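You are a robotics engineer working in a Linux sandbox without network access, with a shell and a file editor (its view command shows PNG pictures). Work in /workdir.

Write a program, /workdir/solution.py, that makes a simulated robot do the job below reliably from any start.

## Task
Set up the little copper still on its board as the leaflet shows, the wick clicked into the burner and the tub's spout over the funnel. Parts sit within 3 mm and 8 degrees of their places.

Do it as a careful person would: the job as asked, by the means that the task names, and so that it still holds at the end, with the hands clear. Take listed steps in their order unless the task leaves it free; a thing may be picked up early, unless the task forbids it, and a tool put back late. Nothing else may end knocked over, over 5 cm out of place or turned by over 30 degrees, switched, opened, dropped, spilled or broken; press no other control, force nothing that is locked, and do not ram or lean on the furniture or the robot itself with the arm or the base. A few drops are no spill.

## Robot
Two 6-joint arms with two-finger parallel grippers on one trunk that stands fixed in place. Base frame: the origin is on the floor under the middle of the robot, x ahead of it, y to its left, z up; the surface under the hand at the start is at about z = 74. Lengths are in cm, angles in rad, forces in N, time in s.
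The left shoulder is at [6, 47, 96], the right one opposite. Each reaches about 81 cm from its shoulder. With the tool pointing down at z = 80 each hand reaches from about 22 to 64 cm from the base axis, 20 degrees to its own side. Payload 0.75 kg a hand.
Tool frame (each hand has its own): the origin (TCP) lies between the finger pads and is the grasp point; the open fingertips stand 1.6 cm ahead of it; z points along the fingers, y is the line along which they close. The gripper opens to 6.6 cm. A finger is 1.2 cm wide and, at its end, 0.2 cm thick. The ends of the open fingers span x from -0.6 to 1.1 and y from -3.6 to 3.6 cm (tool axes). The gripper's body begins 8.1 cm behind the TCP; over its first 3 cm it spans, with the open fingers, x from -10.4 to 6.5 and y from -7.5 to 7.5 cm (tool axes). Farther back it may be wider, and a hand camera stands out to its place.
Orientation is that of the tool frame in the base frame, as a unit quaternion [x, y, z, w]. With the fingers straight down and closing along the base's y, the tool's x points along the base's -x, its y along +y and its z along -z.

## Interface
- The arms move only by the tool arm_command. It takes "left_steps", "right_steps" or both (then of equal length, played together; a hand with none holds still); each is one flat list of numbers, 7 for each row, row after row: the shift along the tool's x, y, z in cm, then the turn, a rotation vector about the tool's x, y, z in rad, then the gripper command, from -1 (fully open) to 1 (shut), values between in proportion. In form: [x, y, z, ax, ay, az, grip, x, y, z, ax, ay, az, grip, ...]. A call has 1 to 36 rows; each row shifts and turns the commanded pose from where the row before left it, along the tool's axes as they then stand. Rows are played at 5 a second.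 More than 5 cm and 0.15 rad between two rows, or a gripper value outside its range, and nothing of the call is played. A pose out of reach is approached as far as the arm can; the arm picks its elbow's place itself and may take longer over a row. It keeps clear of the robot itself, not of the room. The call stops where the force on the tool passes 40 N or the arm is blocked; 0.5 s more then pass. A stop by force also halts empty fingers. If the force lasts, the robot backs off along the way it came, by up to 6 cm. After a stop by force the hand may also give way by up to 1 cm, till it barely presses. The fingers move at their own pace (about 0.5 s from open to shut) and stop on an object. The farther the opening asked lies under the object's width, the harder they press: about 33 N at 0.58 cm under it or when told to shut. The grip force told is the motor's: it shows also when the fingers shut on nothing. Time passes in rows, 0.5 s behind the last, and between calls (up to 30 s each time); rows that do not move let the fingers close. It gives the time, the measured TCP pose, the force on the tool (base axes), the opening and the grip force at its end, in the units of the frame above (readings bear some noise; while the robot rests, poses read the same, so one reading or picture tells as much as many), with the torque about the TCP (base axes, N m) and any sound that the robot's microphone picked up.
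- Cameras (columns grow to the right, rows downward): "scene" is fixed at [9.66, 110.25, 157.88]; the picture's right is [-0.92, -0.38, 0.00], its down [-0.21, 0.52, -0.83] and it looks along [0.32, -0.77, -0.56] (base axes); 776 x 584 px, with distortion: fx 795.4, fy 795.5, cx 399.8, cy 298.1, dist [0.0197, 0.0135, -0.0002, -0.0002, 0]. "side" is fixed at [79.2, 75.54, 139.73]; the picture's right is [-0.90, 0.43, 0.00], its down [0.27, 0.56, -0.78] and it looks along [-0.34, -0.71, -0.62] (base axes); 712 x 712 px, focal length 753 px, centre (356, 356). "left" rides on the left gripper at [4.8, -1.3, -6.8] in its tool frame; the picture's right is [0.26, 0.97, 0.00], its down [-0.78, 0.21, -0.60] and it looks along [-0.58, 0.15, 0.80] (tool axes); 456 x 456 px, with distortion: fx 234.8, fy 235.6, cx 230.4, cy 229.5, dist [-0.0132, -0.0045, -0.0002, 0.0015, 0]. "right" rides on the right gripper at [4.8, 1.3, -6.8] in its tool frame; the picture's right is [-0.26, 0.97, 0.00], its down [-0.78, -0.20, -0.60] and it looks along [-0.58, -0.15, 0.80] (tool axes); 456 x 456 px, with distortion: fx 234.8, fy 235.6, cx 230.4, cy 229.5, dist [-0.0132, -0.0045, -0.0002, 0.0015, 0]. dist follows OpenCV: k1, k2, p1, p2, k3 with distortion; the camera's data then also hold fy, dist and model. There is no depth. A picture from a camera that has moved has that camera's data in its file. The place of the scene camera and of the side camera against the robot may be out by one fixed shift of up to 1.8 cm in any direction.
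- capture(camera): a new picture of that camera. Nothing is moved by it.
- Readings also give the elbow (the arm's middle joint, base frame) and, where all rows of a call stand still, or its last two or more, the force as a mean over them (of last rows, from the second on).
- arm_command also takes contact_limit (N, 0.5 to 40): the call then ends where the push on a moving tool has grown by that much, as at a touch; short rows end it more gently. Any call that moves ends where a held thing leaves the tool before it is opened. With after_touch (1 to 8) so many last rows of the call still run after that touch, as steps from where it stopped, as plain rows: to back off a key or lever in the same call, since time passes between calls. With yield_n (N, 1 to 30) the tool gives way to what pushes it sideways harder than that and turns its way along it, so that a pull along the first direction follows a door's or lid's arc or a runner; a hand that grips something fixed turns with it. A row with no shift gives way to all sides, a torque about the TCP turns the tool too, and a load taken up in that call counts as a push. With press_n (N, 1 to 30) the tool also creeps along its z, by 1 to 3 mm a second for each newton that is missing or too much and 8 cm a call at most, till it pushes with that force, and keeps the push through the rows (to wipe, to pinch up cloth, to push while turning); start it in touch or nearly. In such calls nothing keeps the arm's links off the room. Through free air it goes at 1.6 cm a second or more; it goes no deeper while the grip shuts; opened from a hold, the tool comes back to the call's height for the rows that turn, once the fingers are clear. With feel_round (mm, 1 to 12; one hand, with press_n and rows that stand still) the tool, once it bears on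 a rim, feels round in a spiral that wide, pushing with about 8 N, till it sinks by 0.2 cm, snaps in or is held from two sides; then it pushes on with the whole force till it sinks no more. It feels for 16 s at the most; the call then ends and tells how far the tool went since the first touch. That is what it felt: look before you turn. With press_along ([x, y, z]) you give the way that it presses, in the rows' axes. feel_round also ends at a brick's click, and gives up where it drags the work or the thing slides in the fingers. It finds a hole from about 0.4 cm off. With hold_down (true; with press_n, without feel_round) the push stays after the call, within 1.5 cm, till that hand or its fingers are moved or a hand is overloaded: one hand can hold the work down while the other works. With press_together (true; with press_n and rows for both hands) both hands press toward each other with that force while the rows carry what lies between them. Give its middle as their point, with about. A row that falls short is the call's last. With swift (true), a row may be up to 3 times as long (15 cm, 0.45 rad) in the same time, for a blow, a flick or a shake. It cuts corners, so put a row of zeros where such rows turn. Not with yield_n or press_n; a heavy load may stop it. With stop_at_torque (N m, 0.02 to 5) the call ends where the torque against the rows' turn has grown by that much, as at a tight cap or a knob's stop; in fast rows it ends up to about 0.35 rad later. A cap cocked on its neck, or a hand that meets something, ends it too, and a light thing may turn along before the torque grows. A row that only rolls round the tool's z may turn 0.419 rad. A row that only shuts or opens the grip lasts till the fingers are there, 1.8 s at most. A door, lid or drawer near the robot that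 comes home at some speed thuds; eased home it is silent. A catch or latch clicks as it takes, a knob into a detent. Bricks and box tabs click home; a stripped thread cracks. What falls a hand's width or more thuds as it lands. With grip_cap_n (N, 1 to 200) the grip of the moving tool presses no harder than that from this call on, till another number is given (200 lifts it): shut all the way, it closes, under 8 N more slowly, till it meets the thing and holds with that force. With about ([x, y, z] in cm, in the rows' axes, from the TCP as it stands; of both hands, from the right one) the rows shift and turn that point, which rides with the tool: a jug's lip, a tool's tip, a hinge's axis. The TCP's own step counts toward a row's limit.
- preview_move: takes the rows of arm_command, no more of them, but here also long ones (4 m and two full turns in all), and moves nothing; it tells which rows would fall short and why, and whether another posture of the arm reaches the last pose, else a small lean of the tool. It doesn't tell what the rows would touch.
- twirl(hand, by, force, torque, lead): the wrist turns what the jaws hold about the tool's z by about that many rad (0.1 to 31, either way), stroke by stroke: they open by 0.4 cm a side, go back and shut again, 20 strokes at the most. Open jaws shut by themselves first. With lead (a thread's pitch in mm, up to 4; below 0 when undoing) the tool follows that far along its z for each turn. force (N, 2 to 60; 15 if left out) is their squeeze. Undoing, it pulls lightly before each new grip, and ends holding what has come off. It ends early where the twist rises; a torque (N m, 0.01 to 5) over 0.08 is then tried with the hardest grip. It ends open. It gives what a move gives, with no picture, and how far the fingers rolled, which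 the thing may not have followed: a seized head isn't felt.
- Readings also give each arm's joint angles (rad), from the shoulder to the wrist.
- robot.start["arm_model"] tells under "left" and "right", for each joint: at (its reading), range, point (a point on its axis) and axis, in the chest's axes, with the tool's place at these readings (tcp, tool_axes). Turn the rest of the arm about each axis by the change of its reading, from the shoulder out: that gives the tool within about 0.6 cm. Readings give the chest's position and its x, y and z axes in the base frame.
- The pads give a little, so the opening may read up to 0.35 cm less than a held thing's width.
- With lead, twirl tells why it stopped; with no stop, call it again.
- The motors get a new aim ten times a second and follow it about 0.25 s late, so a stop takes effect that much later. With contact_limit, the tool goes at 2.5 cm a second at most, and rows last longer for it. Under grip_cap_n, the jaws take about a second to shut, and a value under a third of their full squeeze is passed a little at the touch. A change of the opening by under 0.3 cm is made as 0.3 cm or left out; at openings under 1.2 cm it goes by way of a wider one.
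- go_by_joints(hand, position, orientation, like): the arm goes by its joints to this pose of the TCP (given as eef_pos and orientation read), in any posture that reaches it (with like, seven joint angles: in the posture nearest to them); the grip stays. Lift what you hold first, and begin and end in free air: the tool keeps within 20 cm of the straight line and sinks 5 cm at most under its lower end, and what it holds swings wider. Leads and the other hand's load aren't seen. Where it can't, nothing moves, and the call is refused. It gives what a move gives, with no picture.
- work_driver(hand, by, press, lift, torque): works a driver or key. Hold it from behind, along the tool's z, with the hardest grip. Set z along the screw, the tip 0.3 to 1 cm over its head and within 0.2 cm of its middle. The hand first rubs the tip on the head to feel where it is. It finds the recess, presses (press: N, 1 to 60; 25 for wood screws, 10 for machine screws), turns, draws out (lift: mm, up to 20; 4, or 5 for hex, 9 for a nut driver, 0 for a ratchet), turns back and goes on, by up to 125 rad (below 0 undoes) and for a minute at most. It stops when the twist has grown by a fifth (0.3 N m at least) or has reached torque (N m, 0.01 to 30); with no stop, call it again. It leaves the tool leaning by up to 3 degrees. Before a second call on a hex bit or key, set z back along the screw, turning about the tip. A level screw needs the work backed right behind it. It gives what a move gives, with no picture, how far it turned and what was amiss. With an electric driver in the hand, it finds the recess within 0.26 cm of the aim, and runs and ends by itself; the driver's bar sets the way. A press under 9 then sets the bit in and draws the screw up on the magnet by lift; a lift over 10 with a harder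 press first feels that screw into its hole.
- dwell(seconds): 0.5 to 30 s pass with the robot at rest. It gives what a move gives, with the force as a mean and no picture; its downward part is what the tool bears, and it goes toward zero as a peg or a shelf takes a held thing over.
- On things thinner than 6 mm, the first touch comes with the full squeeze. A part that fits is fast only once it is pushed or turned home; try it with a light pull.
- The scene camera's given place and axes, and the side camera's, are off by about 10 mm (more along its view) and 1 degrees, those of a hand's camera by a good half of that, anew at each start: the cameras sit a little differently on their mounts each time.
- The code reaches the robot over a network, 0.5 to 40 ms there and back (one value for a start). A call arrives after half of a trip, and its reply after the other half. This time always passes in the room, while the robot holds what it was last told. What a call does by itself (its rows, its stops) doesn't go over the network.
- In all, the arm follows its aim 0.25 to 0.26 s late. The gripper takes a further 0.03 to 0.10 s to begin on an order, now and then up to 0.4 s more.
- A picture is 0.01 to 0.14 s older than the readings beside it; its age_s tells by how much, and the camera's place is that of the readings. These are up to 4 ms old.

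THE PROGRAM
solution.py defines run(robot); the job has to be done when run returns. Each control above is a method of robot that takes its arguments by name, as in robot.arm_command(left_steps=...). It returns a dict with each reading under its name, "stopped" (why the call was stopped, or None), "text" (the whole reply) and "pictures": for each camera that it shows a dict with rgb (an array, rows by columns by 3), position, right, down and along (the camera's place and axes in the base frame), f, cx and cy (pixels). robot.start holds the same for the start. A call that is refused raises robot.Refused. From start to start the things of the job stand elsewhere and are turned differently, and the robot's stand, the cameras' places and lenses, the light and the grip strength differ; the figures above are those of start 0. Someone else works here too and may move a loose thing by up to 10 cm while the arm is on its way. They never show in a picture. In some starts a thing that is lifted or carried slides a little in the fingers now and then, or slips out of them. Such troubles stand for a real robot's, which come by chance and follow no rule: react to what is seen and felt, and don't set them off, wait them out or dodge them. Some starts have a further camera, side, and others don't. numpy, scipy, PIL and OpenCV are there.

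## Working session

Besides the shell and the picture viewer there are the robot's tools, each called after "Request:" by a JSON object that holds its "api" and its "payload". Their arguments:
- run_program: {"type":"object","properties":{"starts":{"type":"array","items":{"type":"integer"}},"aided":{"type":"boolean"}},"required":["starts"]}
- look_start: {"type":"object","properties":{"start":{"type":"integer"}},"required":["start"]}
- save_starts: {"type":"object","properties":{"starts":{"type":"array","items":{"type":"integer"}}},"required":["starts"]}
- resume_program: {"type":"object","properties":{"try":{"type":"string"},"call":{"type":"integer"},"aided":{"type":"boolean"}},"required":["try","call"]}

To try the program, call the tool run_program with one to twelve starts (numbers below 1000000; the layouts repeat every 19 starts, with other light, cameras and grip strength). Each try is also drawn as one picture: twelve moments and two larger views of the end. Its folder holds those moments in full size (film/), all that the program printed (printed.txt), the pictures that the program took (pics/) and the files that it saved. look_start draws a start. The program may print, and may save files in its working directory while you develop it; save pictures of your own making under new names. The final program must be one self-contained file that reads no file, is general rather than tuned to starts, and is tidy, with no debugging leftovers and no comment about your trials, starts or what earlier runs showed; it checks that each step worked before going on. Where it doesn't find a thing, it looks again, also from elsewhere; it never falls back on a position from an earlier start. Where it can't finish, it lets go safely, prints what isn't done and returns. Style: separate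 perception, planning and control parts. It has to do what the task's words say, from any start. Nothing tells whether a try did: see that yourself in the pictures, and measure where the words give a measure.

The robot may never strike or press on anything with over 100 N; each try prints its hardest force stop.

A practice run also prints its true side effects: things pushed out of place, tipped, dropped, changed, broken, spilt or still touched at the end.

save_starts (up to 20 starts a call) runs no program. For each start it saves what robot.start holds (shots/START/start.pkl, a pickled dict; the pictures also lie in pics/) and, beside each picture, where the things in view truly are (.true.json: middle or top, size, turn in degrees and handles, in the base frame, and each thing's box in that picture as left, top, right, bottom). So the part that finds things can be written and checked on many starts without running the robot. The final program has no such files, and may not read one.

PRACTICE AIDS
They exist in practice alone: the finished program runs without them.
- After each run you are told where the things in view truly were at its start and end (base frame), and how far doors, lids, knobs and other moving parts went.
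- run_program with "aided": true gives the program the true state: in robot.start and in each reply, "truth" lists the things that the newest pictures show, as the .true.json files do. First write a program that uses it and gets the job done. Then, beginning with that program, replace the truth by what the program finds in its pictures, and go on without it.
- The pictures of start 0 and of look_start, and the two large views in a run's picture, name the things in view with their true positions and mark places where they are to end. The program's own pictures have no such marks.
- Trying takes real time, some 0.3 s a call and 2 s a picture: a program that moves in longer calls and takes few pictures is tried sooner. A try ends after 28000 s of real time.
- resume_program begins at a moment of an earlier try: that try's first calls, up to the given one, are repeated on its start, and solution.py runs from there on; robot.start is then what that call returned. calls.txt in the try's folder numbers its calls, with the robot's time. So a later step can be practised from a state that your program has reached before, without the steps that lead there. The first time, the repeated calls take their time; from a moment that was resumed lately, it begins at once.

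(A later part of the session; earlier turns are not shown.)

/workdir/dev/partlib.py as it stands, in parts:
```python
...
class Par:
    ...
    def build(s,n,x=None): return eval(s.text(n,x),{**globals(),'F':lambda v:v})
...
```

```bash
cd /workdir && cat src/c_parts.py src/h_space.py
```

```text
# =====================================================================================
# The kit: shapes (origin under the middle, z up), how each part is held, and where it goes
# =====================================================================================

TABLE = 74.0
TABLE_SPAN = np.array([(29.0, -52.0), (88.0, 62.0)])

# Clusters of redness, blueness and brightness against the table: three means, then three spreads.
PAINTS = {
    "table": [(0.01, 0.0, -0.03, 0.03, 0.02, 0.12), (0.04, 0.01, -0.2, 0.04, 0.03, 0.25)],
    "brass": [(0.49, -0.58, -0.7, 0.12, 0.15, 0.3), (0.39, -0.42, 0.06, 0.04, 0.08, 0.23)],
    "copper": [(0.55, -0.2, -0.11, 0.11, 0.09, 0.41), (0.71, -0.28, -0.19, 0.05, 0.05, 0.21),
               (0.87, -0.4, -0.82, 0.24, 0.11, 0.27)],
    "glass": [(0.02, 0.33, -0.48, 0.09, 0.13, 0.26)],
    "iron": [(0.16, 0.09, -0.73, 0.04, 0.04, 0.31)],
    "oak": [(0.4, -0.17, 0.11, 0.04, 0.04, 0.23)],
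    "walnut": [(0.47, -0.02, -0.2, 0.04, 0.04, 0.16)],
    "steel": [(0.18, 0.13, 0.3, 0.04, 0.04, 0.25)],
    "white": [(0.18, 0.16, 0.75, 0.04, 0.04, 0.17)],
    "paper": [(0.31, 0.06, 0.2, 0.09, 0.05, 0.32), (0.17, 0.16, 0.77, 0.03, 0.04, 0.17)],
    "robot": [(0.19, 0.16, -0.62, 0.03, 0.03, 0.35)],
}

SHAPES = {
    "board": [block((-14.96, -6.47, 0.31), (14.96, 6.47, 1.28), "walnut"),
              ring(4.6, 4.83, 1.4, 2.1, "brass", -8), ring(2.52, 2.75, 1.4, 2.1, "brass", -8),
              ring(2.2, 2.43, 1.4, 2.1, "brass", 11.5),
              Lathe([(0, 1.4), (0.78, 1.4), (0.78, 2.74), (0.6, 3.02), (0, 3.02)], "brass", pose((4, 0, 0)))],
    "holder": [block((-17.35, -2.6, 0), (17.35, 2.6, 0.7), "oak"),
               ring(0.62, 1.21, 0.7, 5.08, "oak", -2.95), ring(0.62, 1.21, 0.7, 2.17, "oak", 9.05),
               ring(0.38, 1.21, 0.7, 2.94, "oak", -8.95),
               ring(0.64, 1.21, 0.7, 2.12, "oak", -14.8), ring(0.64, 1.21, 0.7, 2.12, "oak", 14.8)],
    "leaflet": [block((-21, 0, 0), (21, 0.5, 29.7), "paper", pose((0, 0, 0.2), rot_about(0, -27 * DEG))),
                Convex(grid((-21, 21), (-3, -0.7), (-0.1, 0)), "table")],
    "burner": [Lathe([(0, 0), (2.32, 0), (2.32, 2.16), (1.92, 2.57), (0.75, 2.57), (0.68, 2.46), (0.68, 1.47), (0, 1.47)],
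                     "brass")],
    "wick": [Lathe([(0, 0), (0.58, 0), (0.58, 0.83), (1, 0.83), (1, 1.76), (0, 1.76)], "steel"),
             Lathe([(0, 1.76), (0.29, 1.76), (0.29, 2.6), (0, 2.6)], "steel")],
    "trivet": [ring(4.02, 4.42, 0, 1.16, "iron"), ring(4.02, 4.42, 5.0, 6.09, "iron")]
    + [block((4.09, -0.78, 1.16), (4.33, 0.78, 5.0), "iron", pose(rotation=rot_z(turn * DEG)))
       for turn in (45, 135, 225, 315)],
    "boiler": [Lathe([(0, 0), (3.88, 0), (3.88, 0.55), (4.66, 0.55), (5.42, 2.47), (5.28, 4.79), (4.06, 6.53),
                      (2.66, 7.31), (2.66, 8.83), (2.41, 8.83), (2.41, 7.16), (2.07, 7.16), (2.07, 6.74), (4, 5),
                      (4, 1), (0, 1)], "copper")],
    "sieve": [Lathe([(0, 0), (2.24, 0), (2.24, 0.12), (0.29, 0.12), (0.29, 1.91), (0.77, 1.91), (0.77, 2.88),
                     (0.61, 3.06), (0, 3.06)], "steel")],
    "helmet": [Lathe([(0, 0), (2.12, 0), (2.12, 0.87), (2.71, 0.87), (2.92, 2.89), (2.05, 4.45), (0.95, 5.32), (0, 5.32)],
                     "copper"),
               Lathe([(0.62, 5.32), (0.94, 5.32), (0.94, 6.62), (0.77, 6.62), (0.62, 6.45)], "brass")],
    "flask": [Lathe([(0, 0), (2, 0), (2, 3.58), (0.98, 4.41), (0.98, 5.6), (0.7, 5.6), (0.7, 4.41), (0, 4.41)],
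                    "glass")],
    "funnel": [Lathe([(0, 0), (0.56, 0), (0.56, 1.02), (1.07, 1.02), (1.07, 1.35), (1.9, 2.15), (1.9, 3.05),
                      (1.67, 3.05), (1.67, 2.05), (0, 1.02)], "steel")],
    "pillar": [Lathe([(0, 0), (2.41, 0), (2.41, 1.3), (1.69, 1.7), (1.69, 6.5), (2.6, 7.21), (2.6, 7.8),
                      (1.4, 7.8), (1.4, 8.29), (1.2, 8.52), (0, 8.52)], "oak")],
    "tub": [Lathe([(0, 0), (3.57, 0), (3.57, 7.83), (3.35, 7.83), (3.35, 1.08), (0, 1.08)], "copper")]
    + tube([(3.5, 2.07), (7.1, 1.65), (7.5, 1.36), (7.5, 0.62)], 0.3, "brass"),
    "coil": [Lathe([(0, 0), (3.2, 0), (3.2, 0.26), (0, 0.26)], "copper"),
             Lathe([(2.1, 0.26), (2.89, 0.26), (2.89, 5.7), (2.1, 5.7)], "copper", rims=False),
             Lathe([(0, 6.59), (0.95, 6.59), (0.95, 8.37), (0.75, 8.37), (0.62, 8.21), (0.62, 7), (0, 7)], "brass")],
    "pipe": tube([(-6, 4.45), (-6, 6.08), (-5.87, 6.68), (-5.14, 6.97), (5.24, 5.57), (5.96, 4.76), (6, 3.81),
                  (6, 1.53)], 0.52, "copper")
    + [Lathe([(0, 6.54), (0.69, 6.54), (0.69, 9.07), (0.49, 9.07), (0.49, 7.4), (0, 7.4)], "brass", pose((-2.4, 0, 0)))]
    + [Lathe([(0, 0), (0.5, 0), (0.5, 1.22), (0.94, 1.22), (0.94, 1.55), (0, 1.55)], "brass", pose(foot))
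       for foot in ((-6, 0, 2.9), (6, 0, 0))],
    "thermometer": [Lathe([(0, 0), (0.27, 0), (0.27, 2.36), (1.86, 2.36), (1.86, 3.16), (1.76, 3.38), (0, 3.38)], "steel"),
                    Lathe([(0, 3.38), (1.6, 3.38), (1.6, 3.4), (0, 3.4)], "white", rims=False, flanks=False)],
}


@dataclass(frozen=True)
class Hold:
    """The fingers close on a band of this radius; their tips stay above height tip and reach past the contact.

    skews lists the angles at which they may close across the band, and lean is the hand's best slant.
    """
    radius: float
    tip: float
    reach: float
    wall: float = 0.0
    x: float = 0.0
    force: float = 200.0
    lean: float = 0.4
    skews: tuple = (0,)

    @property
    def width(self):
        return self.wall or 2 * self.radius

    @property
    def approach_opening(self):
        return min(OPEN, self.width + (1.4 if self.wall else 2.0))

    @property
    def release_opening(self):
        return min(OPEN, self.width + 1.2)


@dataclass(frozen=True, eq=False)
class Seat:
    """A part ends at this pose on its base (None is the table), after sliding in by depth.

    It is let go at the height early over that pose.
    """
    base: str | None
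    place: np.ndarray
    depth: float = 0.0
    early: float = 0.0


HOLDS = {
    "burner": Hold(2.3, 0.85, 0.55),
    "wick": Hold(1.0, 0.9, 0.35),
    "trivet": Hold(4.21, 4.9, 0.65, wall=0.38),
    "boiler": Hold(2.64, 7.4, 0.55),
    "sieve": Hold(0.74, 1.9, 0.5),
    "helmet": Hold(0.94, 5.45, 0.45),
    "flask": Hold(2.0, 2.1, 0.7, force=15.0),
    "funnel": Hold(1.9, 1.9, 0.5),
    "pillar": Hold(2.6, 6.7, 0.6),
    "tub": Hold(3.43, 6.5, 0.65, wall=0.29),
    "coil": Hold(0.92, 7.05, 0.55),
    "pipe": Hold(0.69, 7.6, 0.6, x=-2.4),
    "thermometer": Hold(1.9, 2.1, 0.5),
}
WICK_ASTRIDE = Hold(0.5, 1.87, 0.0, lean=0.1)
WICK_ANYHOW = Hold(1.15, 0.75, 0.35, skews=tuple(np.array([0, 25, -25, 50, -50, 70, -70, 90]) * DEG))

# In the leaflet's order.
SEATS = {
    "burner": Seat("board", pose((-8, 0, 1.4)), 0.6),
    "wick": Seat("burner", pose((0, 0, 1.77)), 0.83, early=0.35),
    "trivet": Seat("board", pose((-8, 0, 1.4)), 0.6),
    "boiler": Seat("trivet", pose((0, 0, 5.6)), 0.6),
    "sieve": Seat("boiler", pose((0, 0, 7.3)), 1.5),
    "helmet": Seat("boiler", pose((0, 0, 8.0)), 0.8),
    "flask": Seat("board", pose((11.5, 0, 1.4)), 0.6),
    "funnel": Seat("flask", pose((0, 0, 4.6)), 1.0),
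    "pillar": Seat("board", pose((4, 0, 1.4)), 1.6),
    "tub": Seat("pillar", pose((0, 0, 7.8)), 0.7),
    "coil": Seat("tub", pose((0, 0, 1.12)), 6.68),
    "pipe": Seat("coil", pose((-6, 0, 7.21)), 1.19),
    "thermometer": Seat("pipe", pose((-2.4, 0, 7.4)), 1.7),
}

# Parts whose turn about their upright axis matters, and parts that may wait in the holder.
KEYED = ("tub", "pipe")
IN_HOLDER = {"pipe": pose((3.05, 0, 0.95)), "thermometer": pose((-8.95, 0, 1.3))}
THERMOMETER_POST = Seat("holder", IN_HOLDER["thermometer"], 1.64)

# The pipe can also wait askew, its short leg in the holder's tall post and its long leg on the table.
PIPE_ASKEW = [Seat("holder", pose((-2.95, 0, 5.1), rot_z(turn * DEG) @ rot_y(4.6 * DEG)) @ pose((6, 0, -4.12)), 1.19)
              for turn in (*range(30, 160, 15), *range(-30, -160, -15))]

# =====================================================================================
# The robot: its hands' shapes and its arms' linkage
# =====================================================================================

SIDES = ("left", "right")
OPEN = 6.6
PLATFORM = [block((-30, -70, 60), (20.5, 70, 83.5), "robot")]


def finger_shape(sign):
    """One finger in the tool frame, with the gripper shut."""
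    corner = {name: np.multiply(point, (1, sign, 1)) for name, point in dict(
        front=(0.69, 0, 1.6), back=(-0.31, 0, 1.6), front_out=(0.7, 0.14, 1.6), back_out=(-0.31, 0.15, 1.6),
        knee=(1.74, 0.54, -3.75), knee_out=(1.75, 2.58, -3.79), heel=(-2.66, 0.64, -5.21),
        heel_out=(-2.66, 2.54, -5.21), window=(0.05, 0.19, -0.17), window_front=(0.91, 0.55, -4.26),
        window_back=(-1.76, 0.65, -5.51)).items()}
    lines = [("front", "back"), ("back", "heel"), ("front_out", "knee_out"), ("front", "knee"),
             ("window", "window_front"), ("window", "window_back")]
    root = [(x, sign * y, z) for y in (0.75, 2.9)
            for x, z in ((1.85, -3.85), (2.9, -5.1), (2.65, -8.2), (-2.05, -8.2), (-2.75, -6.2), (-2.66, -5.21))]
    blade = [point for name, point in corner.items() if not name.startswith("window")]
    return [Convex(blade, "robot", [(corner[a], corner[b]) for a, b in lines]), Convex(root, "robot")]


def palm_shape(camera_y):
    """The rail, the camera, the box on the far side and the motor."""
    return [block((-2.6, -7.5, -11.3), (2.6, 7.5, -8.1), "robot"),
            block((2.6, camera_y - 1.3, -10.6), (6.5, camera_y + 1.3, -8.1), "robot"),
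            block((-10.6, -2.6, -15), (-2.6, 2.6, -9.5), "robot"),
            block((-3, -3.5, -22), (3, 3.5, -11.3), "robot")]


FINGERS = {sign: finger_shape(sign) for sign in (1, -1)}
PALMS = {"left": palm_shape(-1.3), "right": palm_shape(1.3)}
LIMB = [Lathe([(0, -2), (4, -2), (4, 32), (0, 32)], "robot")]


def tool_axes(bearing, pitch):
    """Fingers pointing down, then swung up by pitch toward the bearing; they close along a level line."""
    return rot_z(bearing) @ rot_y(np.pi - np.asarray(pitch))


@dataclass(frozen=True)
class Linkage:
    """One arm: the pose of its shoulder, and what is to be added to its six joints' readings."""
    sign: int
    base: np.ndarray
    offsets: np.ndarray

    UPPER, BEND, FORE, HAND = np.hypot(30, 5.955), np.arctan2(5.955, 30), 30.0, 19.98
    LOW = np.array([-1.75, -1.815, 0.55, -3.054, 0.25, -3.054])
    HIGH = np.array([1.75, 1.221, 3.0, 3.054, 2.199, 3.054])

    @classmethod
    def nominal(cls, side):
        sign = -1 if side == "left" else 1
        return cls(sign, pose((6, -47 * sign, 96)), np.zeros(6))

    def frames(self, joints):
        """For each row of joints: the six joints' frames, each after its own turn."""
        q = np.moveaxis(joints + self.offsets, -1, 0)
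        waist = self.base @ pose(rotation=rot_z(self.sign * q[0]))
        upper = waist @ pose(rotation=rot_y(q[1] + self.BEND))
        fore = upper @ pose(self.UPPER * UP, rot_y(q[2] - self.BEND))
        roll = fore @ pose(self.FORE * UP, rot_z(self.sign * q[3]))
        bend = roll @ pose(rotation=rot_y(q[4]))
        return waist, upper, fore, roll, bend, bend @ pose(self.HAND * UP, rot_z(self.sign * q[5]))

    def tool(self, joints):
        return self.frames(joints)[-1]

    def twists(self, joints):
        """The tool's twist for a turn of each joint, as columns."""
        frames = np.array(self.frames(joints))
        axes = frames[np.arange(6), :3, [2, 1, 1, 2, 1, 2]] * np.array([self.sign, 1, 1] + [self.sign, 1, self.sign])[:, None]
        return np.c_[np.cross(frames[:, :3, 3], axes), axes].T

    def solve(self, tools):
        """The joints for these tool poses; the wrist always bends the same way."""
        local = inverse(self.base) @ tools
        wrist = local[..., :3, 3] - self.HAND * local[..., :3, 2]
        bearing, level = heading(wrist), np.hypot(wrist[..., 0], wrist[..., 1])
        cosine = (level ** 2 + wrist[..., 2] ** 2 - self.UPPER ** 2 - self.FORE ** 2) / (2 * self.UPPER * self.FORE)
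        elbow = np.arccos(np.clip(cosine, -1, 1))
        upper = np.arctan2(level, wrist[..., 2]) - np.arctan2(np.sin(elbow), self.UPPER / self.FORE + np.cos(elbow))
        rest = np.swapaxes(rot_z(bearing) @ rot_y(upper + elbow), -1, -2) @ local[..., :3, :3]
        joints = np.stack([self.sign * bearing, upper - self.BEND, elbow + self.BEND,
                           self.sign * heading(rest[..., 2]), np.arccos(np.clip(rest[..., 2, 2], -1, 1)),
                           self.sign * np.arctan2(rest[..., 2, 1], -rest[..., 2, 0])], -1)
        return wrap(joints - self.offsets)

    def room(self, joints):
        """How far the joints stay from their limits; elbow and wrist are also kept from stretching out."""
        return np.minimum(joints - self.LOW, self.HIGH - joints).min(-1)

# =====================================================================================
# Planning: free space and routes through it
# =====================================================================================

CRUISE = TABLE + 10.5


def other_side(side):
    return SIDES[side == "left"]


@cache
def hand_points(side):
    """Points on a shut hand, which finger each moves with, and the room it needs: more, the farther from the tips."""
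    found = []
    for sign, shape in [(0, PALMS[side]), *FINGERS.items()]:
        points = skin_of(shape, 0.3)
        points = points[np.argsort(-points[:, 2], kind="stable")]
        points = thinned(points, np.clip(0.3 + 0.17 * (1.6 - points[:, 2]), 0.3, 1.9))
        found.append(np.c_[points, np.full(len(points), sign), np.clip(0.11 * (1.6 - points[:, 2]), 0.1, 1.4)])
    table = np.vstack(found)
    return table[:, :3], table[:, 3], table[:, 4]


@cache
def part_points(name):
    return skin_of(SHAPES[name], 0.9)


def spare_room(points, pads, obstacles):
    """For each set of points: how much farther they are from the obstacles than need be, up to 2 cm."""
    flat, pads = points.reshape(-1, 3), np.tile(pads, len(points))
    spare = np.full(len(flat), 2.0)
    squares = (flat ** 2).sum(1)
    for shape, place, margin in obstacles:
        middles = np.array([apply(place @ solid.place, solid.middle) for solid in shape])
        centre = middles[0]
        reach = (np.linalg.norm(middles - centre, axis=1) + [solid.reach for solid in shape]).max()
        close = np.flatnonzero(squares - 2 * flat @ centre + centre @ centre < (reach + margin + pads + 2) ** 2)
        for solid, middle in zip(shape, middles):
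            near = close[np.linalg.norm(flat[close] - middle, axis=1) < solid.reach + margin + pads[close] + spare[close]]
            if len(near):
                distance = solid.distance(apply(inverse(place @ solid.place), flat[near]))
                spare[near] = np.minimum(spare[near], distance - pads[near] - margin)
    return spare.reshape(len(points), -1).min(1)


class Space:
    """The room around one arm. The other arm is left out, unless its joints are listed in others."""

    ARM_MARGIN = 2.5

    def __init__(self, belief, side, others=(), skip=()):
        self.belief, self.side, self.linkage = belief, side, belief.linkage(side)
        self.load = [apply(belief.value[name], part_points(name)) for name in belief.things() if belief.parent[name] == side]
        self.obstacles = [(PLATFORM, pose(), 1.0)]
        self.obstacles += [(SHAPES[name], belief.pose(name), 1.5 * (name == "leaflet")) for name in belief.things()
                           if belief.root(name) not in SIDES and name not in skip]
        self.obstacles += [body for joints in others for body in self._other_arm(joints)]

    def _other_arm(self, joints):
        other, moved = other_side(self.side), self.belief.branch()
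        moved.joints[other] = joints
        return [(*body, self.ARM_MARGIN) for name, body in moved.bodies().items()
                if name[0] == other or moved.root(name) == other]

    def crowded(self, postures, other_joints):
        """Whether the other arm is in the way of any of these postures."""
        points, pads = self.points(postures, OPEN, True)
        return spare_room(points, pads, self._other_arm(other_joints)).min() < 0

    def points(self, joints, opening, loaded):
        """For each row of joints: points on the arm, and the room that each needs."""
        hand, signs, pads = hand_points(self.side)
        hand = np.vstack([hand + np.outer(signs, (0, opening / 2, 0))] + (self.load if loaded else []))
        frames = self.linkage.frames(joints)
        limb = np.outer(np.arange(0, 31, 3.0), UP)
        points = np.concatenate([apply(frames[5], hand), apply(frames[2], limb)], axis=1)
        return points, np.r_[pads, np.full(len(hand) - len(pads), 0.3), np.full(len(limb), 5.0)]

    def lowest(self, joints, opening, loaded=True):
        return self.points(joints, opening, loaded)[0][..., 2].min(1)

    def clearance(self, joints, opening, loaded=True, floor=TABLE):
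        """For each row of joints: the room to spare, up to 2 cm."""
        points, pads = self.points(joints, opening, loaded)
        over_table = (points[..., 2] - np.maximum(TABLE + pads, floor)).min(1)
        return np.minimum(spare_room(points, pads, self.obstacles), over_table)

    def route(self, start, goal, opening):
        """Waypoints from start to goal that keep above the loose things, and wide of the rest."""
        ends = np.array([start, goal])
        end_points = self.linkage.tool(ends)[:, :3, 3]
        end_spare = np.minimum(self.clearance(ends, opening, floor=CRUISE - 2), 1.5) - 0.2

        def spare(joints):
            away = np.linalg.norm(self.linkage.tool(joints)[:, None, :3, 3] - end_points, axis=-1)
            wanted = np.minimum((end_spare + 0.2 * away).min(1), 1.5)
            return self.clearance(joints, opening, floor=CRUISE - 2) - wanted

        @cache
        def passable(a, b):
            return spare(np.linspace(nodes[a], nodes[b], int(effort(nodes[a], nodes[b]) / 0.035) + 3)).min() > 0

        nodes = ends
        if passable(0, 1):
            return [goal]
        nodes = np.r_[ends, self._stations(start, goal, spare)]
        lengths = effort(nodes[:, None], nodes) + 0.25
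        for _ in range(250):
            before = dijkstra(lengths, indices=0, return_predecessors=True)[1]
            if before[1] < 0:
                break
            chain = [1]
            while chain[0]:
                chain.insert(0, before[chain[0]])
            blocked = next((pair for pair in zip(chain, chain[1:]) if not passable(*pair)), None)
            if blocked is None:
                return list(nodes[chain[1:]])
            lengths[blocked] = np.inf
        raise NoWay(f"no free way for the {self.side} arm")

    def _stations(self, start, goal, spare):
        """Free postures beside the straight way, mostly above it and nearer to the shoulder."""
        dice = np.random.default_rng(0)
        shares = np.clip(dice.uniform(-0.3, 1.3, (400, 1)), 0, 1)
        tools = self.linkage.tool(start + shares * (goal - start))
        inward = unit((self.linkage.base[:3, 3] - tools[:, :3, 3]) * (1, 1, 0))
        shifts = dice.uniform(0, 1, (400, 1)) * inward + np.outer(dice.uniform(-0.1, 1.2, 400), UP)
        joints = self.linkage.solve(shifted(tools, (shifts + 0.3 * dice.normal(size=(400, 3))) * dice.uniform(3, 22, (400, 1))))
        joints = joints[self.linkage.room(joints) > 0.02][:150]
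        return joints[spare(joints) > 0][:36] if len(joints) else joints


def effort(a, b):
    """A distance between postures."""
    return np.linalg.norm((a - b) * (1, 1, 0.8, 0.35, 0.4, 0.25), axis=-1)
```

```bash
cd /workdir && cat src/e_belief.py src/f_tracker.py
```

```text
# =====================================================================================
# Perception: one Kalman filter for the arms' true shape, the cameras' mounts and the things' poses
# =====================================================================================


class Belief:
    """A tree of frames: things ride on the table (None), on a hand (its side's name) or on another thing."""

    SHOULDER = (0.6, 0.6, 0.5, 0.006, 0.006, 0.006)
    OFFSETS = (0.008, 0.01, 0.012, 0.03, 0.03, 0.03)
    SLACK = np.array([1.5, 2.5, 2.5, 3.5, 3.5, 3.5]) * 1e-3
    MOUNT = (0.5, 0.5, 0.6, 0.009, 0.009, 0.009)

    def __init__(self):
        self.value, self.parent, self.block, self.shape = {}, {}, {}, {}
        self.joints = {}
        self.cov = np.zeros((0, 0))

    def branch(self):
        """A copy to try something on."""
        other = copy(self)
        other.__dict__ = {key: item.copy() for key, item in self.__dict__.items()}
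        return other

    def adopt(self, other):
        self.__dict__ = other.__dict__

    def put(self, name, value, spread, parent=None):
        """Sets a frame anew; spread is its uncertainty along and about its own axes."""
        if name not in self.block:
            self.block[name] = slice(len(self.cov), len(self.cov) + 6)
            self.cov = np.pad(self.cov, (0, 6))
        self.value[name], self.parent[name] = value, parent
        self.cov[self.block[name]] = self.cov[:, self.block[name]] = 0
        self.loosen(name, spread)

    def loosen(self, name, spread, axes=np.eye(6)):
        self.cov[self.block[name], self.block[name]] += (axes * np.square(spread)) @ axes.T

    def add_arm(self, side, joints, mount):
        self.joints[side] = joints
        self.put((side, "shoulder"), Linkage.nominal(side).base, self.SHOULDER)
        self.put((side, "offsets"), np.zeros(6), self.OFFSETS)
        self.put((side, "slack"), np.zeros(6), self.SLACK)
        self.put((side, "camera"), mount, self.MOUNT, side)

    def shake(self, name, spread):
        """Adds uncertainty along and about the base's axes."""
        self.loosen(name, spread, np.kron(np.eye(2), self.pose(name)[:3, :3].T))

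    def add_thing(self, name, place, spread=np.zeros(6), parent=None):
        self.put(name, inverse(self.pose(parent)) @ place, np.zeros(6), parent)
        self.shape[name] = SHAPES[name]
        self.shake(name, spread)

    def move_arm(self, side, joints, width):
        """The joints' slack changes the more, the farther they turn."""
        kept = np.exp(-np.abs(joints - self.joints[side]) / 0.25)
        block = self.block[side, "slack"]
        self.value[side, "slack"] = self.value[side, "slack"] * kept
        self.cov[block] *= kept[:, None]
        self.cov[:, block] *= kept
        self.loosen((side, "slack"), self.SLACK * np.sqrt(1 - kept ** 2))
        self.joints[side] = joints
        for sign, shape in FINGERS.items():
            self.put((side, sign), pose((0, sign * width / 2, 0)), (0, 0.02, 0, 0, 0, 0), side)
            self.shape[side, sign] = shape

    def recall(self, picture):
        """Puts the arms as they stood for this picture."""
        for side, (joints, width) in picture.arms.items():
            self.move_arm(side, joints, width)

    def forget(self, name):
        self.shape.pop(name, None)

    def hand_over(self, name, parent):
        """Lets a thing ride on another frame from now on."""
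        place, block = self.pose(name), self.block[name]
        change = np.eye(len(self.cov))
        change[block] = inverse(adjoint(place[:3, 3], place[:3, :3])) @ (self.slopes(name) - self.slopes(parent))
        self.cov = change @ self.cov @ change.T
        self.value[name], self.parent[name] = inverse(self.pose(parent)) @ place, parent

    def linkage(self, side):
        return replace(Linkage.nominal(side), base=self.value[side, "shoulder"],
                       offsets=self.value[side, "offsets"] + self.value[side, "slack"])

    def pose(self, name):
        if name in SIDES:
            return self.linkage(name).tool(self.joints[name])
        return pose() if name is None else self.pose(self.parent[name]) @ self.value[name]

    def chain(self, name):
        """A frame, the one that it rides on, and so on."""
        return [] if name is None else [name] + self.chain(self.parent.get(name))

    def root(self, name):
        """The hand that carries a thing, or else the thing on the table that does."""
        return self.chain(name)[-1]

    def things(self):
        return [name for name in self.shape if name in SHAPES]

    def bodies(self):
        """Everything that can hide something or be in the way, as shapes with poses."""
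        bodies = {name: (shape, self.pose(name)) for name, shape in self.shape.items()}
        for side in SIDES:
            frames = self.linkage(side).frames(self.joints[side])
            bodies.update({(side, "upper"): (LIMB, frames[1]), (side, "fore"): (LIMB, frames[2]),
                           (side, "palm"): (PALMS[side], frames[5])})
        return bodies

    def slopes(self, name):
        """How a frame's twist follows from a change of the filter's state."""
        if name is None:
            return np.zeros((6, len(self.cov)))
        if name in SIDES:
            result = self.slopes((name, "shoulder"))
            for part in ("offsets", "slack"):
                result[:, self.block[name, part]] = self.linkage(name).twists(self.joints[name])
            return result
        result, place = self.slopes(self.parent[name]), self.pose(name)
        result[:, self.block[name]] = adjoint(place[:3, 3], place[:3, :3])
        return result

    def relative(self, name, other):
        """How a frame's step against another frame follows from a change of the state."""
        return inverse(adjoint(self.pose(name)[:3, 3])) @ (self.slopes(name) - self.slopes(other))

    def doubt(self, name, other):
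        """The standard deviation of a frame's origin against another frame, in its worst direction."""
        slopes = self.relative(name, other)[:3]
        return np.sqrt(np.linalg.eigvalsh(slopes @ self.cov @ slopes.T)[-1])

    def learn(self, slopes, noise, weights, pull):
        """Takes in a measurement of slopes @ state + noise, given in information form."""
        reach = self.cov @ slopes.T
        gain = reach @ inverse(np.eye(len(slopes)) + weights @ (slopes @ reach + noise))
        self.cov = self.cov - gain @ weights @ reach.T
        self.cov = (self.cov + self.cov.T) / 2
        state = gain @ pull
        for name, value in self.value.items():
            step = state[self.block[name]]
            self.value[name] = value + step if value.ndim == 1 else value @ nudged(pose(), step)


class Fit:
    """Lays the edges of some bodies onto a picture's, as far as the belief's doubts allow.

    scores tells how well each body that shows fits, with the tub's spout as an entry of its own,
    and counts tells on how many points that rests.
    """

    NOISE = np.array([0.015, 0.015, 0.015, 0.002, 0.002, 0.002, 0.3])
    FEWEST = 12

    def __init__(self, belief, picture, names):
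        self.belief, self.picture = belief, picture
        camera = (picture.side, "camera")
        self.view = belief.pose(camera)
        self.bodies = {name: body for name, body in belief.bodies().items() if name != (picture.side, "palm")}
        self.names, self.scores, self.counts = list(names), {}, {}
        self.outline = self._outline(np.zeros(7 * len(names)))
        if len(self.outline.pixels) < self.FEWEST:
            return
        self.slopes = np.vstack([np.pad(belief.relative(name, camera), ((0, 1), (0, 0))) for name in names])
        self.noise = np.diag(np.tile(self.NOISE ** 2, len(names)))
        self.spread = self.slopes @ belief.cov @ self.slopes.T + self.noise
        self.steps = self._search()
        for blur in (2.2, 1.4, 0.9):
            self._refine(blur)
        points = {name: (self.outline.body == index) & self.outline.contour for index, name in enumerate(names)}
        if "tub" in points:
            points["spout"] = points["tub"] & (self.outline.solid > 0)
        for name, own in points.items():
            if own.sum() >= (8 if name == "spout" else self.FEWEST):
                self.scores[name], self.counts[name] = self.weight[own].mean() / 0.8, own.sum()

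    def _outline(self, steps):
        moved = {name: (self.bodies[name][0], nudged(self.bodies[name][1], step[:6]))
                 for name, step in zip(self.names, steps.reshape(-1, 7))}
        return Outline(self.picture, self.view, {**self.bodies, **moved}, self.names)

    def _search(self):
        """Tries many likely steps, then ever finer changes of the best ones."""
        outline, dice = self.outline, np.random.default_rng(0)
        values, vectors = np.linalg.eigh(self.spread)
        root = vectors * np.sqrt(np.maximum(values, 0))
        _, sizes, axes = np.linalg.svd(outline.rates @ root / np.sqrt(len(outline.rates)), full_matrices=False)
        if sizes[0] < 1.0:
            return np.zeros(len(root))
        root, sizes = root @ axes[sizes > 0.5].T, sizes[sizes > 0.5]
        some = dice.permutation(len(outline.pixels))[:250]
        moves = (outline.moves[some] @ root).reshape(-1, len(sizes)).T
        trials = 1.3 * dice.normal(size=(2000, len(sizes)))
        for radius in np.geomspace(np.clip(sizes[0] / 3, 1.5, 6), 0.8, 7):
            pixels = outline.pixels[some] + (trials @ moves).reshape(len(trials), -1, 2)
            nearness = self.picture.edge_nearness(pixels, outline.normals[some], radius).mean(1)
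            best = trials[np.argsort(0.5 * (trials ** 2).sum(1) - 70 * nearness)[:50]]
            trials = np.repeat(best, 12, axis=0)
            trials = np.r_[best, trials + np.minimum(0.7 * radius / sizes, 0.6) * dice.normal(size=trials.shape)]
        return root @ best[0]

    def _refine(self, blur):
        self.outline = self._outline(self.steps)
        where, worth = self.outline.candidates(round(2.5 * blur + 1))
        drawn = self.outline.rates @ (self.steps * np.tile([1, 1, 1, 1, 1, 1, 0], len(self.names)))
        for _ in range(4):
            target, self.weight = soft_match(where, worth, self.outline.rates @ self.steps - drawn, blur)
            self.target = target + drawn
            weights, pull = self._information(self.weight / blur ** 2)
            self.steps = self.spread @ np.linalg.solve(np.eye(len(pull)) + weights @ self.spread, pull)

    def _information(self, weight):
        weighted = self.outline.rates.T * weight
        return weighted @ self.outline.rates, weighted @ self.target

    def commit(self, least=0.6):
        """Teaches the belief what the bodies show that fit well enough."""
        good = [index for index, name in enumerate(self.names) if self.scores.get(name, 0) >= least]
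        if good:
            self.belief.learn(self.slopes, self.noise, *self._information(self.weight * np.isin(self.outline.body, good)))


SURE = 0.7
JOLT = np.array([1, 1, 1, 0.25, 0.25, 0.25])


def jolt(belief, name, size):
    """Allows for a thing having moved by about size; what it rests on keeps it from sinking."""
    slant, freedom = abs(belief.pose(name)[2, 2]), np.ones(6)
    if belief.parent[name] in SHAPES:
        freedom = (1, 1, 0.15, 0.5, 0.5, 1)
    elif belief.parent[name] is None and not 0.04 < slant < 0.998:
        freedom = (1, 1, 0, 0, 0, 0.4 if slant > 0.5 else 2)
    belief.shake(name, size * JOLT * freedom)


def fit_in_turn(belief, pictures, names):
    """Teaches the belief what each of the pictures shows of a group of things."""
    fits = []
    for picture in pictures:
        fits.append(Fit(belief, picture, names))
        fits[-1].commit(SURE)
    return fits


def agreement(fits, name):
    """A thing's mean score over the pictures that show it; 1 if none does."""
    shown = [(fit.scores[name], min(fit.counts[name], 80)) for fit in fits if name in fit.scores]
    return np.average(np.array(shown)[:, 0], weights=np.array(shown)[:, 1]) if shown else 1.0


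def track(belief, pictures, watched):
    """Follows the things near the cameras, group by group; returns the best score of each that shows.

    The watched things come last, and are also sought farther from where they are believed to be.
    """
    groups, scores = {}, {}
    for name in belief.things():
        if name != "leaflet" and any(np.linalg.norm(belief.pose(name)[:3, 3] - picture.told[:3, 3]) < 42 for picture in pictures):
            groups.setdefault(belief.root(name), []).append(name)
    for names in sorted(groups.values(), key=lambda names: (any(name in watched for name in names), -len(names))):
        best = fit_in_turn(belief.branch(), pictures, names)
        for name, size in product([name for name in names if name in watched], (0.25, 0.9)):
            to_beat = max(agreement(best, name) + 0.07 + 0.05 * size, SURE)
            if to_beat < 0.96:
                trial = belief.branch()
                jolt(trial, name, size)
                fits = fit_in_turn(trial, [fit.picture for fit in sorted(best, key=lambda fit: -fit.counts.get(name, 0))], names)
                if agreement(fits, name) > to_beat and any(name in fit.scores for fit in fits):
                    best = fits
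        belief.adopt(best[0].belief)
        for fit in best:
            scores.update({name: max(score, scores.get(name, 0)) for name, score in fit.scores.items()})
    return scores
```

```bash
cd /workdir && cat src/g_finder.py; cat dev/lg.sh; cat dev/ev.py; head -30 src/a_geometry.py
```

```text
# =====================================================================================
# Perception: finding a thing whose pose is unknown, first by its colours, then by its edges
# =====================================================================================


class Sought:
    """A thing with whatever rides on it, and about a hundred spots on it with their paints."""

    def __init__(self, belief, name):
        self.names = [name] + [other for other in belief.things() if other != name and belief.root(other) == name]
        self.shape = list(SHAPES[name])
        for rider in self.names[1:]:
            self.shape += placed(SHAPES[rider], inverse(belief.pose(name)) @ belief.pose(rider))
        spacings = np.array([0.3 + solid.reach / 20 for solid in self.shape])
        skins = [skin_of([solid], spacing) for solid, spacing in zip(self.shape, spacings)]
        areas = [len(skin) for skin in skins] * spacings ** 2
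        dice = np.random.default_rng(0)
        spots = [(point, solid.paint) for solid, skin, share in zip(self.shape, skins, areas / areas.sum())
                 for point in dice.permutation(skin)[:int(min(7, 50 / len(skins)) + 80 * share)]]
        self.spots, self.paints = (np.array(column) for column in zip(*spots))
        self.middle = self.spots.mean(0)
        self.extent = np.linalg.norm(self.spots - self.middle, axis=1).mean()


@cache
def resting_poses(name):
    """The ways in which a part may stand or lie on the table: one for each side of its profile's hull."""
    hull = ConvexHull(skin_of(SHAPES[name], 0.2)[:, 1:].round(1))
    long = np.linalg.norm(np.diff(hull.points[hull.simplices], axis=1), axis=-1)[:, 0] > 0.7
    tilts = wrap(-np.pi / 2 - heading(hull.equations[long]))
    return on_table(name, rot_about(0, thinned((tilts if name in KEYED else np.abs(tilts))[:, None], 0.2)[:, 0]))


def on_table(name, turns):
    return pose(np.outer(TABLE - (skin_of(SHAPES[name], 0.3) @ turns[:, 2].T).min(0), UP), turns)


class Clues:
    """What a picture's colours show that the known things do not explain."""

    def __init__(self, belief, picture, sought):
        belief.recall(picture)
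        self.picture, self.sought, self.view = picture, sought, belief.pose((picture.side, "camera"))
        solids = [(solid, place @ solid.place) for name, (shape, place) in belief.bodies().items()
                  if name != (picture.side, "palm") for solid in shape]
        eye, (columns, rows) = self.view[:3, 3], picture.size // 4
        rays = picture.rays(self.view, grid(np.arange(rows), np.arange(columns))[:, ::-1] * 4 + 1.5)
        depth, which = cast(solids, eye, rays)
        ground = (eye + rays * (eye[2] - TABLE) / np.maximum(-rays[:, 2:], 1e-3))[:, :2]
        outside = ((ground < TABLE_SPAN[0]) | (ground > TABLE_SPAN[1])).any(1)
        depth[outside & ~picture.table_top[::2, ::2].ravel()] = 0

        def widened(values):
            wide = cv2.dilate(values.reshape(rows, columns).astype(np.float32), np.ones((3, 3)))
            return cv2.resize(wide, picture.tints.shape[1::-1], interpolation=cv2.INTER_NEAREST)

        self.depth = -widened(-np.minimum(depth, 1e3))
        shown = np.array([solid.paint for solid, _ in solids] + ["table"])[which]
        explained = np.maximum(picture.paints["table"], np.max(list(picture.paints.values()), axis=0) - 4)
        for paint in set(shown):
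            explained = np.maximum(explained, np.where(widened(shown == paint), picture.paints[paint], -9))
        kinds, self.kind = np.unique(sought.paints, return_inverse=True)
        gains = [cv2.GaussianBlur(np.clip((picture.paints[paint] - explained) / 3, -1, 1), (0, 0), 0.6) for paint in kinds]
        self.main = gains[self.kind[0]]
        gains = [gain if paint == "table" else np.maximum(gain, np.minimum(self.main, 0.4))
                 for gain, paint in zip(gains, kinds)]
        window = (int(2.2 * sought.extent * picture.focal[0] / (eye[2] - TABLE)) | 1,) * 2
        self.gains = np.array([gain - gain.clip(0) * cv2.blur(gain.clip(0), window) for gain in gains])

    def guesses(self, rests, count, dice):
        """Poses that put some spot of the thing onto a pixel of its main paint."""
        pixels = np.argwhere((self.gains[self.kind[0]] > 0.3) & (self.depth > 8))[:, ::-1] * 2 + 0.5
        if not len(pixels):
            return np.zeros((0, 4, 4))
        rays = self.picture.rays(self.view, dice.choice(pixels, count))
        poses = pose(rotation=rot_z(dice.uniform(0, 2 * np.pi, count))) @ dice.choice(rests, count)
        spots = apply(poses, dice.choice(self.sought.spots, (count, 1)))[:, 0]
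        return shifted(poses, self.view[:3, 3] + rays * (spots[:, 2:] - self.view[2, 3]) / rays[:, 2:] - spots)

    def weigh(self, poses):
        """For each pose: the mean gain of the thing's spots, and the share of them in plain view."""
        points = apply(poses, self.sought.spots)
        pixels = self.picture.project(self.view, points)
        x, y = np.moveaxis(np.clip(pixels, 0, self.picture.size - 1).astype(int) // 2, -1, 0)
        plain = self.picture.holds(pixels) & (np.linalg.norm(points - self.view[:3, 3], axis=-1) < self.depth[y, x] + 1)
        return np.array([(self.gains[self.kind, y, x] * plain).mean(-1), plain.mean(-1)])

    def spill(self, place):
        """The share of the thing's outline beyond which its paint goes on."""
        outline = Outline(self.picture, self.view, {None: (self.sought.shape, place)}, [None])
        pixels = outline.pixels + 2.9 * outline.normals
        if not len(pixels):
            return 0.0
        solids = [(solid, place @ solid.place) for solid in self.sought.shape]
        x, y = pixels.T.astype(int) // 2
        counted = (cast(solids, self.view[:3, 3], self.picture.rays(self.view, pixels))[1] < 0) & (self.depth[y, x] > 8)
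        return (self.main[y, x] > 0.3)[counted].sum() / (counted.sum() + 3)


@dataclass
class Find:
    """A pose that was checked against the pictures, and the belief that follows if it is taken."""
    mark: float
    place: np.ndarray
    spread: tuple
    belief: Belief
    spout_seen: bool


class Finder:
    """Looks for one thing in some pictures; with nearby, only around the place where it was last seen."""

    STANDING = (0.8, 0.8, 0.01, 0.002, 0.002, 0.1)
    LYING = (0.5, 0.5, 0.03, 0.015, 0.015, 0.3)
    LOOSE = (0.5, 0.5, 0.5, 0.3, 0.3, 0.3)
    HINTED = (0.3, 0.3, 0.1, 0.03, 0.03, 0.05)

    def __init__(self, belief, pictures, name, nearby=False):
        self.name, self.pictures, self.sought, self.nearby = name, pictures, Sought(belief, name), nearby
        self.belief, self.dice = belief, np.random.default_rng(0)
        self.clues = self._clues(belief, [])

    def _clues(self, belief, known):
        belief = belief.branch()
        belief.shape.update({name: [] for name in self.sought.names} | {self.name: known})
        if self.name not in belief.value:
            belief.forget(self.name)
        return [Clues(belief, picture, self.sought) for picture in self.pictures]

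    def _fill(self, poses):
        gain, plain = sum(clues.weigh(poses) for clues in self.clues)
        return gain / (plain + 0.5)

    def _distinct(self, poses, spacing, count):
        """The best of the poses that lie at least spacing apart."""
        fills = self._fill(poses)
        poses = poses[np.argsort(-fills)[:(fills > -0.1).sum()]]
        centres = apply(poses, self.sought.middle[None])[:, 0]
        return poses[np.isin(centres[:, 0], thinned(centres, spacing)[:count, 0])][:count]

    def finds(self, rests, spread, count=5):
        """The few poses that suit the colours best, each checked."""
        poses = np.vstack([clues.guesses(rests, 2400 // len(self.clues), self.dice) for clues in self.clues])
        possible = ((poses[:, :2, 3] > (23, -64)) & (poses[:, :2, 3] < (76, 74))).all(1)
        if self.name != "leaflet" and "leaflet" in self.belief.shape:
            across, behind, _ = apply(inverse(self.belief.pose("leaflet")), poses[:, :3, 3]).T
            possible &= (behind < -1.5) | (np.abs(across) > 26)
        if self.nearby:
            possible &= np.linalg.norm(poses[:, :2, 3] - self.belief.pose(self.name)[:2, 3], axis=1) < 14
        best = self._distinct(poses[possible], 1.5, 2 * count)
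        if not len(best):
            return []
        free, size, middle = spread == self.LOOSE, self.sought.extent, self.sought.middle
        for scale in np.geomspace(0.3 * size, 0.15, 6):
            steps = self.dice.normal(size=(len(best), 40, 6)) * scale * [1, 1, free, free / size, free / size, 1 / size]
            steps[:, :8] = np.outer(np.arange(8) * np.pi / 4, np.eye(6)[5])
            trials = nudged((best @ pose(middle)).repeat(40, 0), steps.reshape(-1, 6)) @ pose(-middle)
            best = trials.reshape(-1, 40, 4, 4)[np.arange(len(best)), self._fill(trials).reshape(-1, 40).argmax(1)]
        return [self.check(place, spread) for place in self._distinct(best, 1.0, count)]

    def check(self, place, spread):
        """Fits a pose to the edges in the clearest pictures."""
        belief = self.belief.branch()
        belief.add_thing(self.name, place, spread)
        plain = np.array([clues.weigh(place[None])[1, 0] for clues in self.clues])
        marks, weights, spout_seen = [0.0], [4], False
        for index in np.argsort(-plain)[:min(4, (plain > 0.2).sum())]:
            clues = self.clues[index]
            belief.recall(clues.picture)
            fit = Fit(belief, clues.picture, self.sought.names)
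            fit.commit()
            spout_seen |= fit.scores.get("spout", 0) > 0.8
            seen = clues.view @ inverse(belief.pose((clues.picture.side, "camera"))) @ belief.pose(self.name)
            gain, share = clues.weigh(seen[None])[:, 0]
            if fit.scores:
                marks.append(np.mean(list(fit.scores.values())) + 0.3 * gain / (share + 0.01) - 0.5 * clues.spill(seen))
                weights.append(share * min(fit.outline.contour.sum(), 50))
        place = belief.pose(self.name)
        oddness = 0.05 * (spread == self.LOOSE) + 0.06 * (self.name != "wick" and not upright(place))
        return Find(np.average(marks, weights=weights) - oddness, place, spread, belief, spout_seen)

    def attitudes(self, middle):
        """Checks every way of lying with the thing's middle at a point, on the table or on something low."""
        rests = resting_poses(self.name)
        poses = [pose(rotation=rot_z(turn)) @ rest for rest in rests
                 for turn in np.arange(0, 6.2, 0.63 if abs(rest[2, 2]) < 0.98 else 7)]
        shifts = middle - apply(np.array(poses), self.sought.middle[None])[:, 0]
        finds = [self.check(shifted(place, shift * (1, 1, 0)), self.LYING) for place, shift in zip(poses, shifts)]
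        finds += [self.check(shifted(place, shift), self.LOOSE) for place, shift in zip(poses, shifts) if shift[2] > 0.4]
        best = max(finds, key=lambda other: other.mark)
        return [best, self.check(best.place, self.LOOSE)]

    def all_finds(self, hints, tipped):
        """Standing anywhere, at the hinted poses and, if it may have tipped, lying anywhere."""
        finds = self.finds(pose(TABLE * UP)[None], self.STANDING) + [self.check(place, self.HINTED) for place in hints]
        if self.name == "wick" or (tipped and self.name in SEATS):
            anyhow = on_table(self.name, Rotation.random(200, random_state=0).as_matrix())
            finds += self.finds(resting_poses(self.name), self.LYING, 3)
            finds += self.finds(shifted(anyhow, np.outer(np.linspace(0, 1.5, 200), UP)), self.LOOSE, 3)
            finds.sort(key=lambda find: -find.mark)
            middles = apply(np.array([find.place for find in finds]).reshape(-1, 4, 4), self.sought.middle[None])[:, 0]
            for middle in thinned(middles, 2 + self.sought.extent)[:2] if finds else ():
                finds += self.attitudes(middle)
        return finds

    def best_turn(self, find):
        """With the thing's main solid taken as known, its other solids tell how it is turned."""
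        middle = pose(apply(find.place, self.sought.shape[0].middle))
        poses = middle @ pose(rotation=rot_z(np.arange(0, 360, 3) * DEG)) @ inverse(middle) @ find.place
        gain, plain = sum(clues.weigh(poses) for clues in self._clues(find.belief, self.sought.shape[:1]))
        fills = gain / (plain.max() + 0.5)
        peaks = fills - np.median([np.roll(fills, shift) for shift in range(-7, 8)], axis=0)
        finds = {index: self.check(poses[index], find.spread) for index in {0, 60, fills.argmax(), peaks.argmax()}}
        return finds[max(finds, key=lambda index: finds[index].mark + fills[index] + 0.3 * finds[index].spout_seen)]


def find_things(belief, pictures, hints, tipped=False, nearby=False):
    """Finds things that look alike, each in a place of its own, and tells the belief; returns their marks.

    hints lists the things, each with the poses at which it is likely to be. The tub counts only with its spout.
    """
    names = list(hints)
    finders = [Finder(belief, pictures, name, nearby) for name in names]
    choices = [finder.all_finds(hints[finder.name], tipped) for finder in finders]
    spots = [[pose((*find.place[:2, 3], TABLE)) for find in finds if find.mark > 0.85] for finds in choices]
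    for index, (finder, finds) in enumerate(zip(finders, choices)):
        finds += [finder.check(spot, Finder.STANDING) for spot in sum(spots[:index] + spots[index + 1:], [])]
        choices[index] = sorted([find for find in finds if find.mark > 0.4], key=lambda find: -find.mark)[:12] + [None]

    def worth(choice):
        finds = [find for find in choice if find]
        return sum(find.mark for find in finds) - sum(np.linalg.norm(a.place[:3, 3] - b.place[:3, 3]) < 3
                                                      for a, b in combinations(finds, 2))

    marks = {}
    for name, find in zip(names, max(product(*choices), key=worth)):
        find = find and Finder(belief, pictures, name).best_turn(find)
        if find and find.mark > 0.7:
            belief.adopt(find.belief)
            if name != "tub" or find.spout_seen:
                marks[name] = find.mark
    return marks
# bash dev/lg.sh RUN_startK [from] : compact log
grep -v " L[0-9]" runs/$1/log.txt | grep -v "steer\|lower h\|opening\|park\|take_view\|STATE\|found \[.*\] 10 \|survey\| insert\| release" | cut -c1-${2:-170}
# errors of the parts against the board's plan and against their bases; python dev/ev.py RUN...
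exec(open('/workdir/dev/util.py').read())
def judge(T):
    B=Belief(); out=[]
    for n,p in T.items(): B.add_thing(n,p)
    for n,s in SEATS.items():
        if n not in T: out.append(n[:3]+' ??'); continue
        ideal=seat_pose(foreseen(B,n),s); e=misplacement(n,ideal,T[n]); r=seat_error(B,n,s)
        a,b,t=np.linalg.norm(e[:3]),np.linalg.norm(r[:3]),np.linalg.norm(e[3:])/DEG
        out.append('%s%s %.0f/%.0f'%('**' if max(a,b)>.26 or t>5 else '',n[:3],100*a,100*b)+(' %.0f°'%t if t>2 else ''))
    return ' '.join(out)
if __name__=='__main__':
  for run in sys.argv[1:]:
    print(run,judge(pickle.load(open(f'/workdir/runs/{run}/truth.pkl','rb'))))
from contextlib import contextmanager, suppress
from copy import copy
from dataclasses import dataclass, replace
from functools import cache, cached_property
from itertools import combinations, islice, product, takewhile

import cv2
import numpy as np
from scipy.sparse.csgraph import dijkstra
from scipy.spatial import ConvexHull, cKDTree
from scipy.spatial.transform import Rotation


class Trouble(Exception):
    """A step did not work."""


class NoWay(Trouble):
    """There is no free route."""


# =====================================================================================
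# Geometry (cm, rad; a pose is a 4 x 4 matrix, a twist is [shift, turn] about the origin)
# =====================================================================================

UP = np.array([0.0, 0.0, 1.0])
DEG = np.pi / 180


def unit(v):
```

```bash
cd /workdir && cat > dev/build.sh <<'E'
# bash dev/build.sh : the self-contained solution.py ; bash dev/build.sh dev : the logging stub
cd /workdir
if [ "$1" = dev ]; then cat > solution.py <<'F'
exec(open('/workdir/dev/harness.py').read())
@guarded
def run(robot):
    job=Job(robot); job.MOST_TROUBLES=8
    job.run()
F
else python - <<'F'
import glob
parts=[open(f).read().strip('\n') for f in sorted(glob.glob('/workdir/src/*.py'))]
open('/workdir/solution.py','w').write('\n\n\n'.join(parts)+'\n')
F
fi
E
bash dev/lg.sh 032_start16 200; python dev/ev.py 032_start3 032_start10 031_start2 031_start7 031_start12 031_start17
```

```text
  34.5 c24  find_again wick
  74.1 c29   found ['wick'] 2 {'wick': (0.88, [67.3, 32.6, 75.0], 90, -22)} 9.4s
  74.1 c29  pick burner col(left [49.23 48.6  76.55] lean35 b59 rise10.5)
 102.9 c49  place burner seat(board )
 133.0 c82    settle burner [ 0.06 -0.01 -0.02  0.09  0.06  0.  ]
 133.0 c82  settle burner [ 0.06 -0.01  0.    0.   -0.    0.  ]
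 133.0 c82  pick boiler col(left [56.85 35.76 83.13] lean19 b-8 rise10.5)
 153.4 c99  place boiler seat(None [54. 40. 74.])
 167.8 c117    settle boiler [-0.13  0.07 -0.01 -0.03  0.08  0.  ]
 167.8 c117  pick wick col(left [68.32 32.17 76.16] lean29 b-22 rise10.5)
 183.3 c131  place wick seat(None [46. 30. 75.])
 183.3 c131   TROUBLE in place the wick cannot be set down there as it is held
 183.3 c137  give_up wick
 187.1 c138   REPLY arm_command stopped in row 5 (left hand): the force on the tool changed by as much as was asked; the commanded pose now lies on the row's line, as far along as the tool got []
 188.8 c140  REPLY arm_command None ['heard: thud']
 197.7 c143  END real 256 cpu 76
032_start3 bur 8/8 wic 11/7 tri 2/2 boi 14/14 sie 21/10 hel 14/0 fla 8/8 fun 10/14 pil 1/1 tub 12/12 coi 19/18 pip 2/7 2° the 7/1
032_start10 bur 0/0 wic 7/7 tri 14/14 boi 14/0 sie 14/0 hel 22/10 fla 20/20 **fun 32/14 pil 14/14 tub 19/6 coi 10/12 pip 14/7 the 22/6Traceback (most recent call last):
  File "/workdir/dev/ev.py", line 14, in <module>
    print(run,judge(pickle.load(open(f'/workdir/runs/{run}/truth.pkl','rb'))))
                                ~~~~^^^^^^^^^^^^^^^^^^^^^^^^^^^^^^^^^^^^^^^
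FileNotFoundError: [Errno 2] No such file or directory: '/workdir/runs/031_start2/truth.pkl'
```

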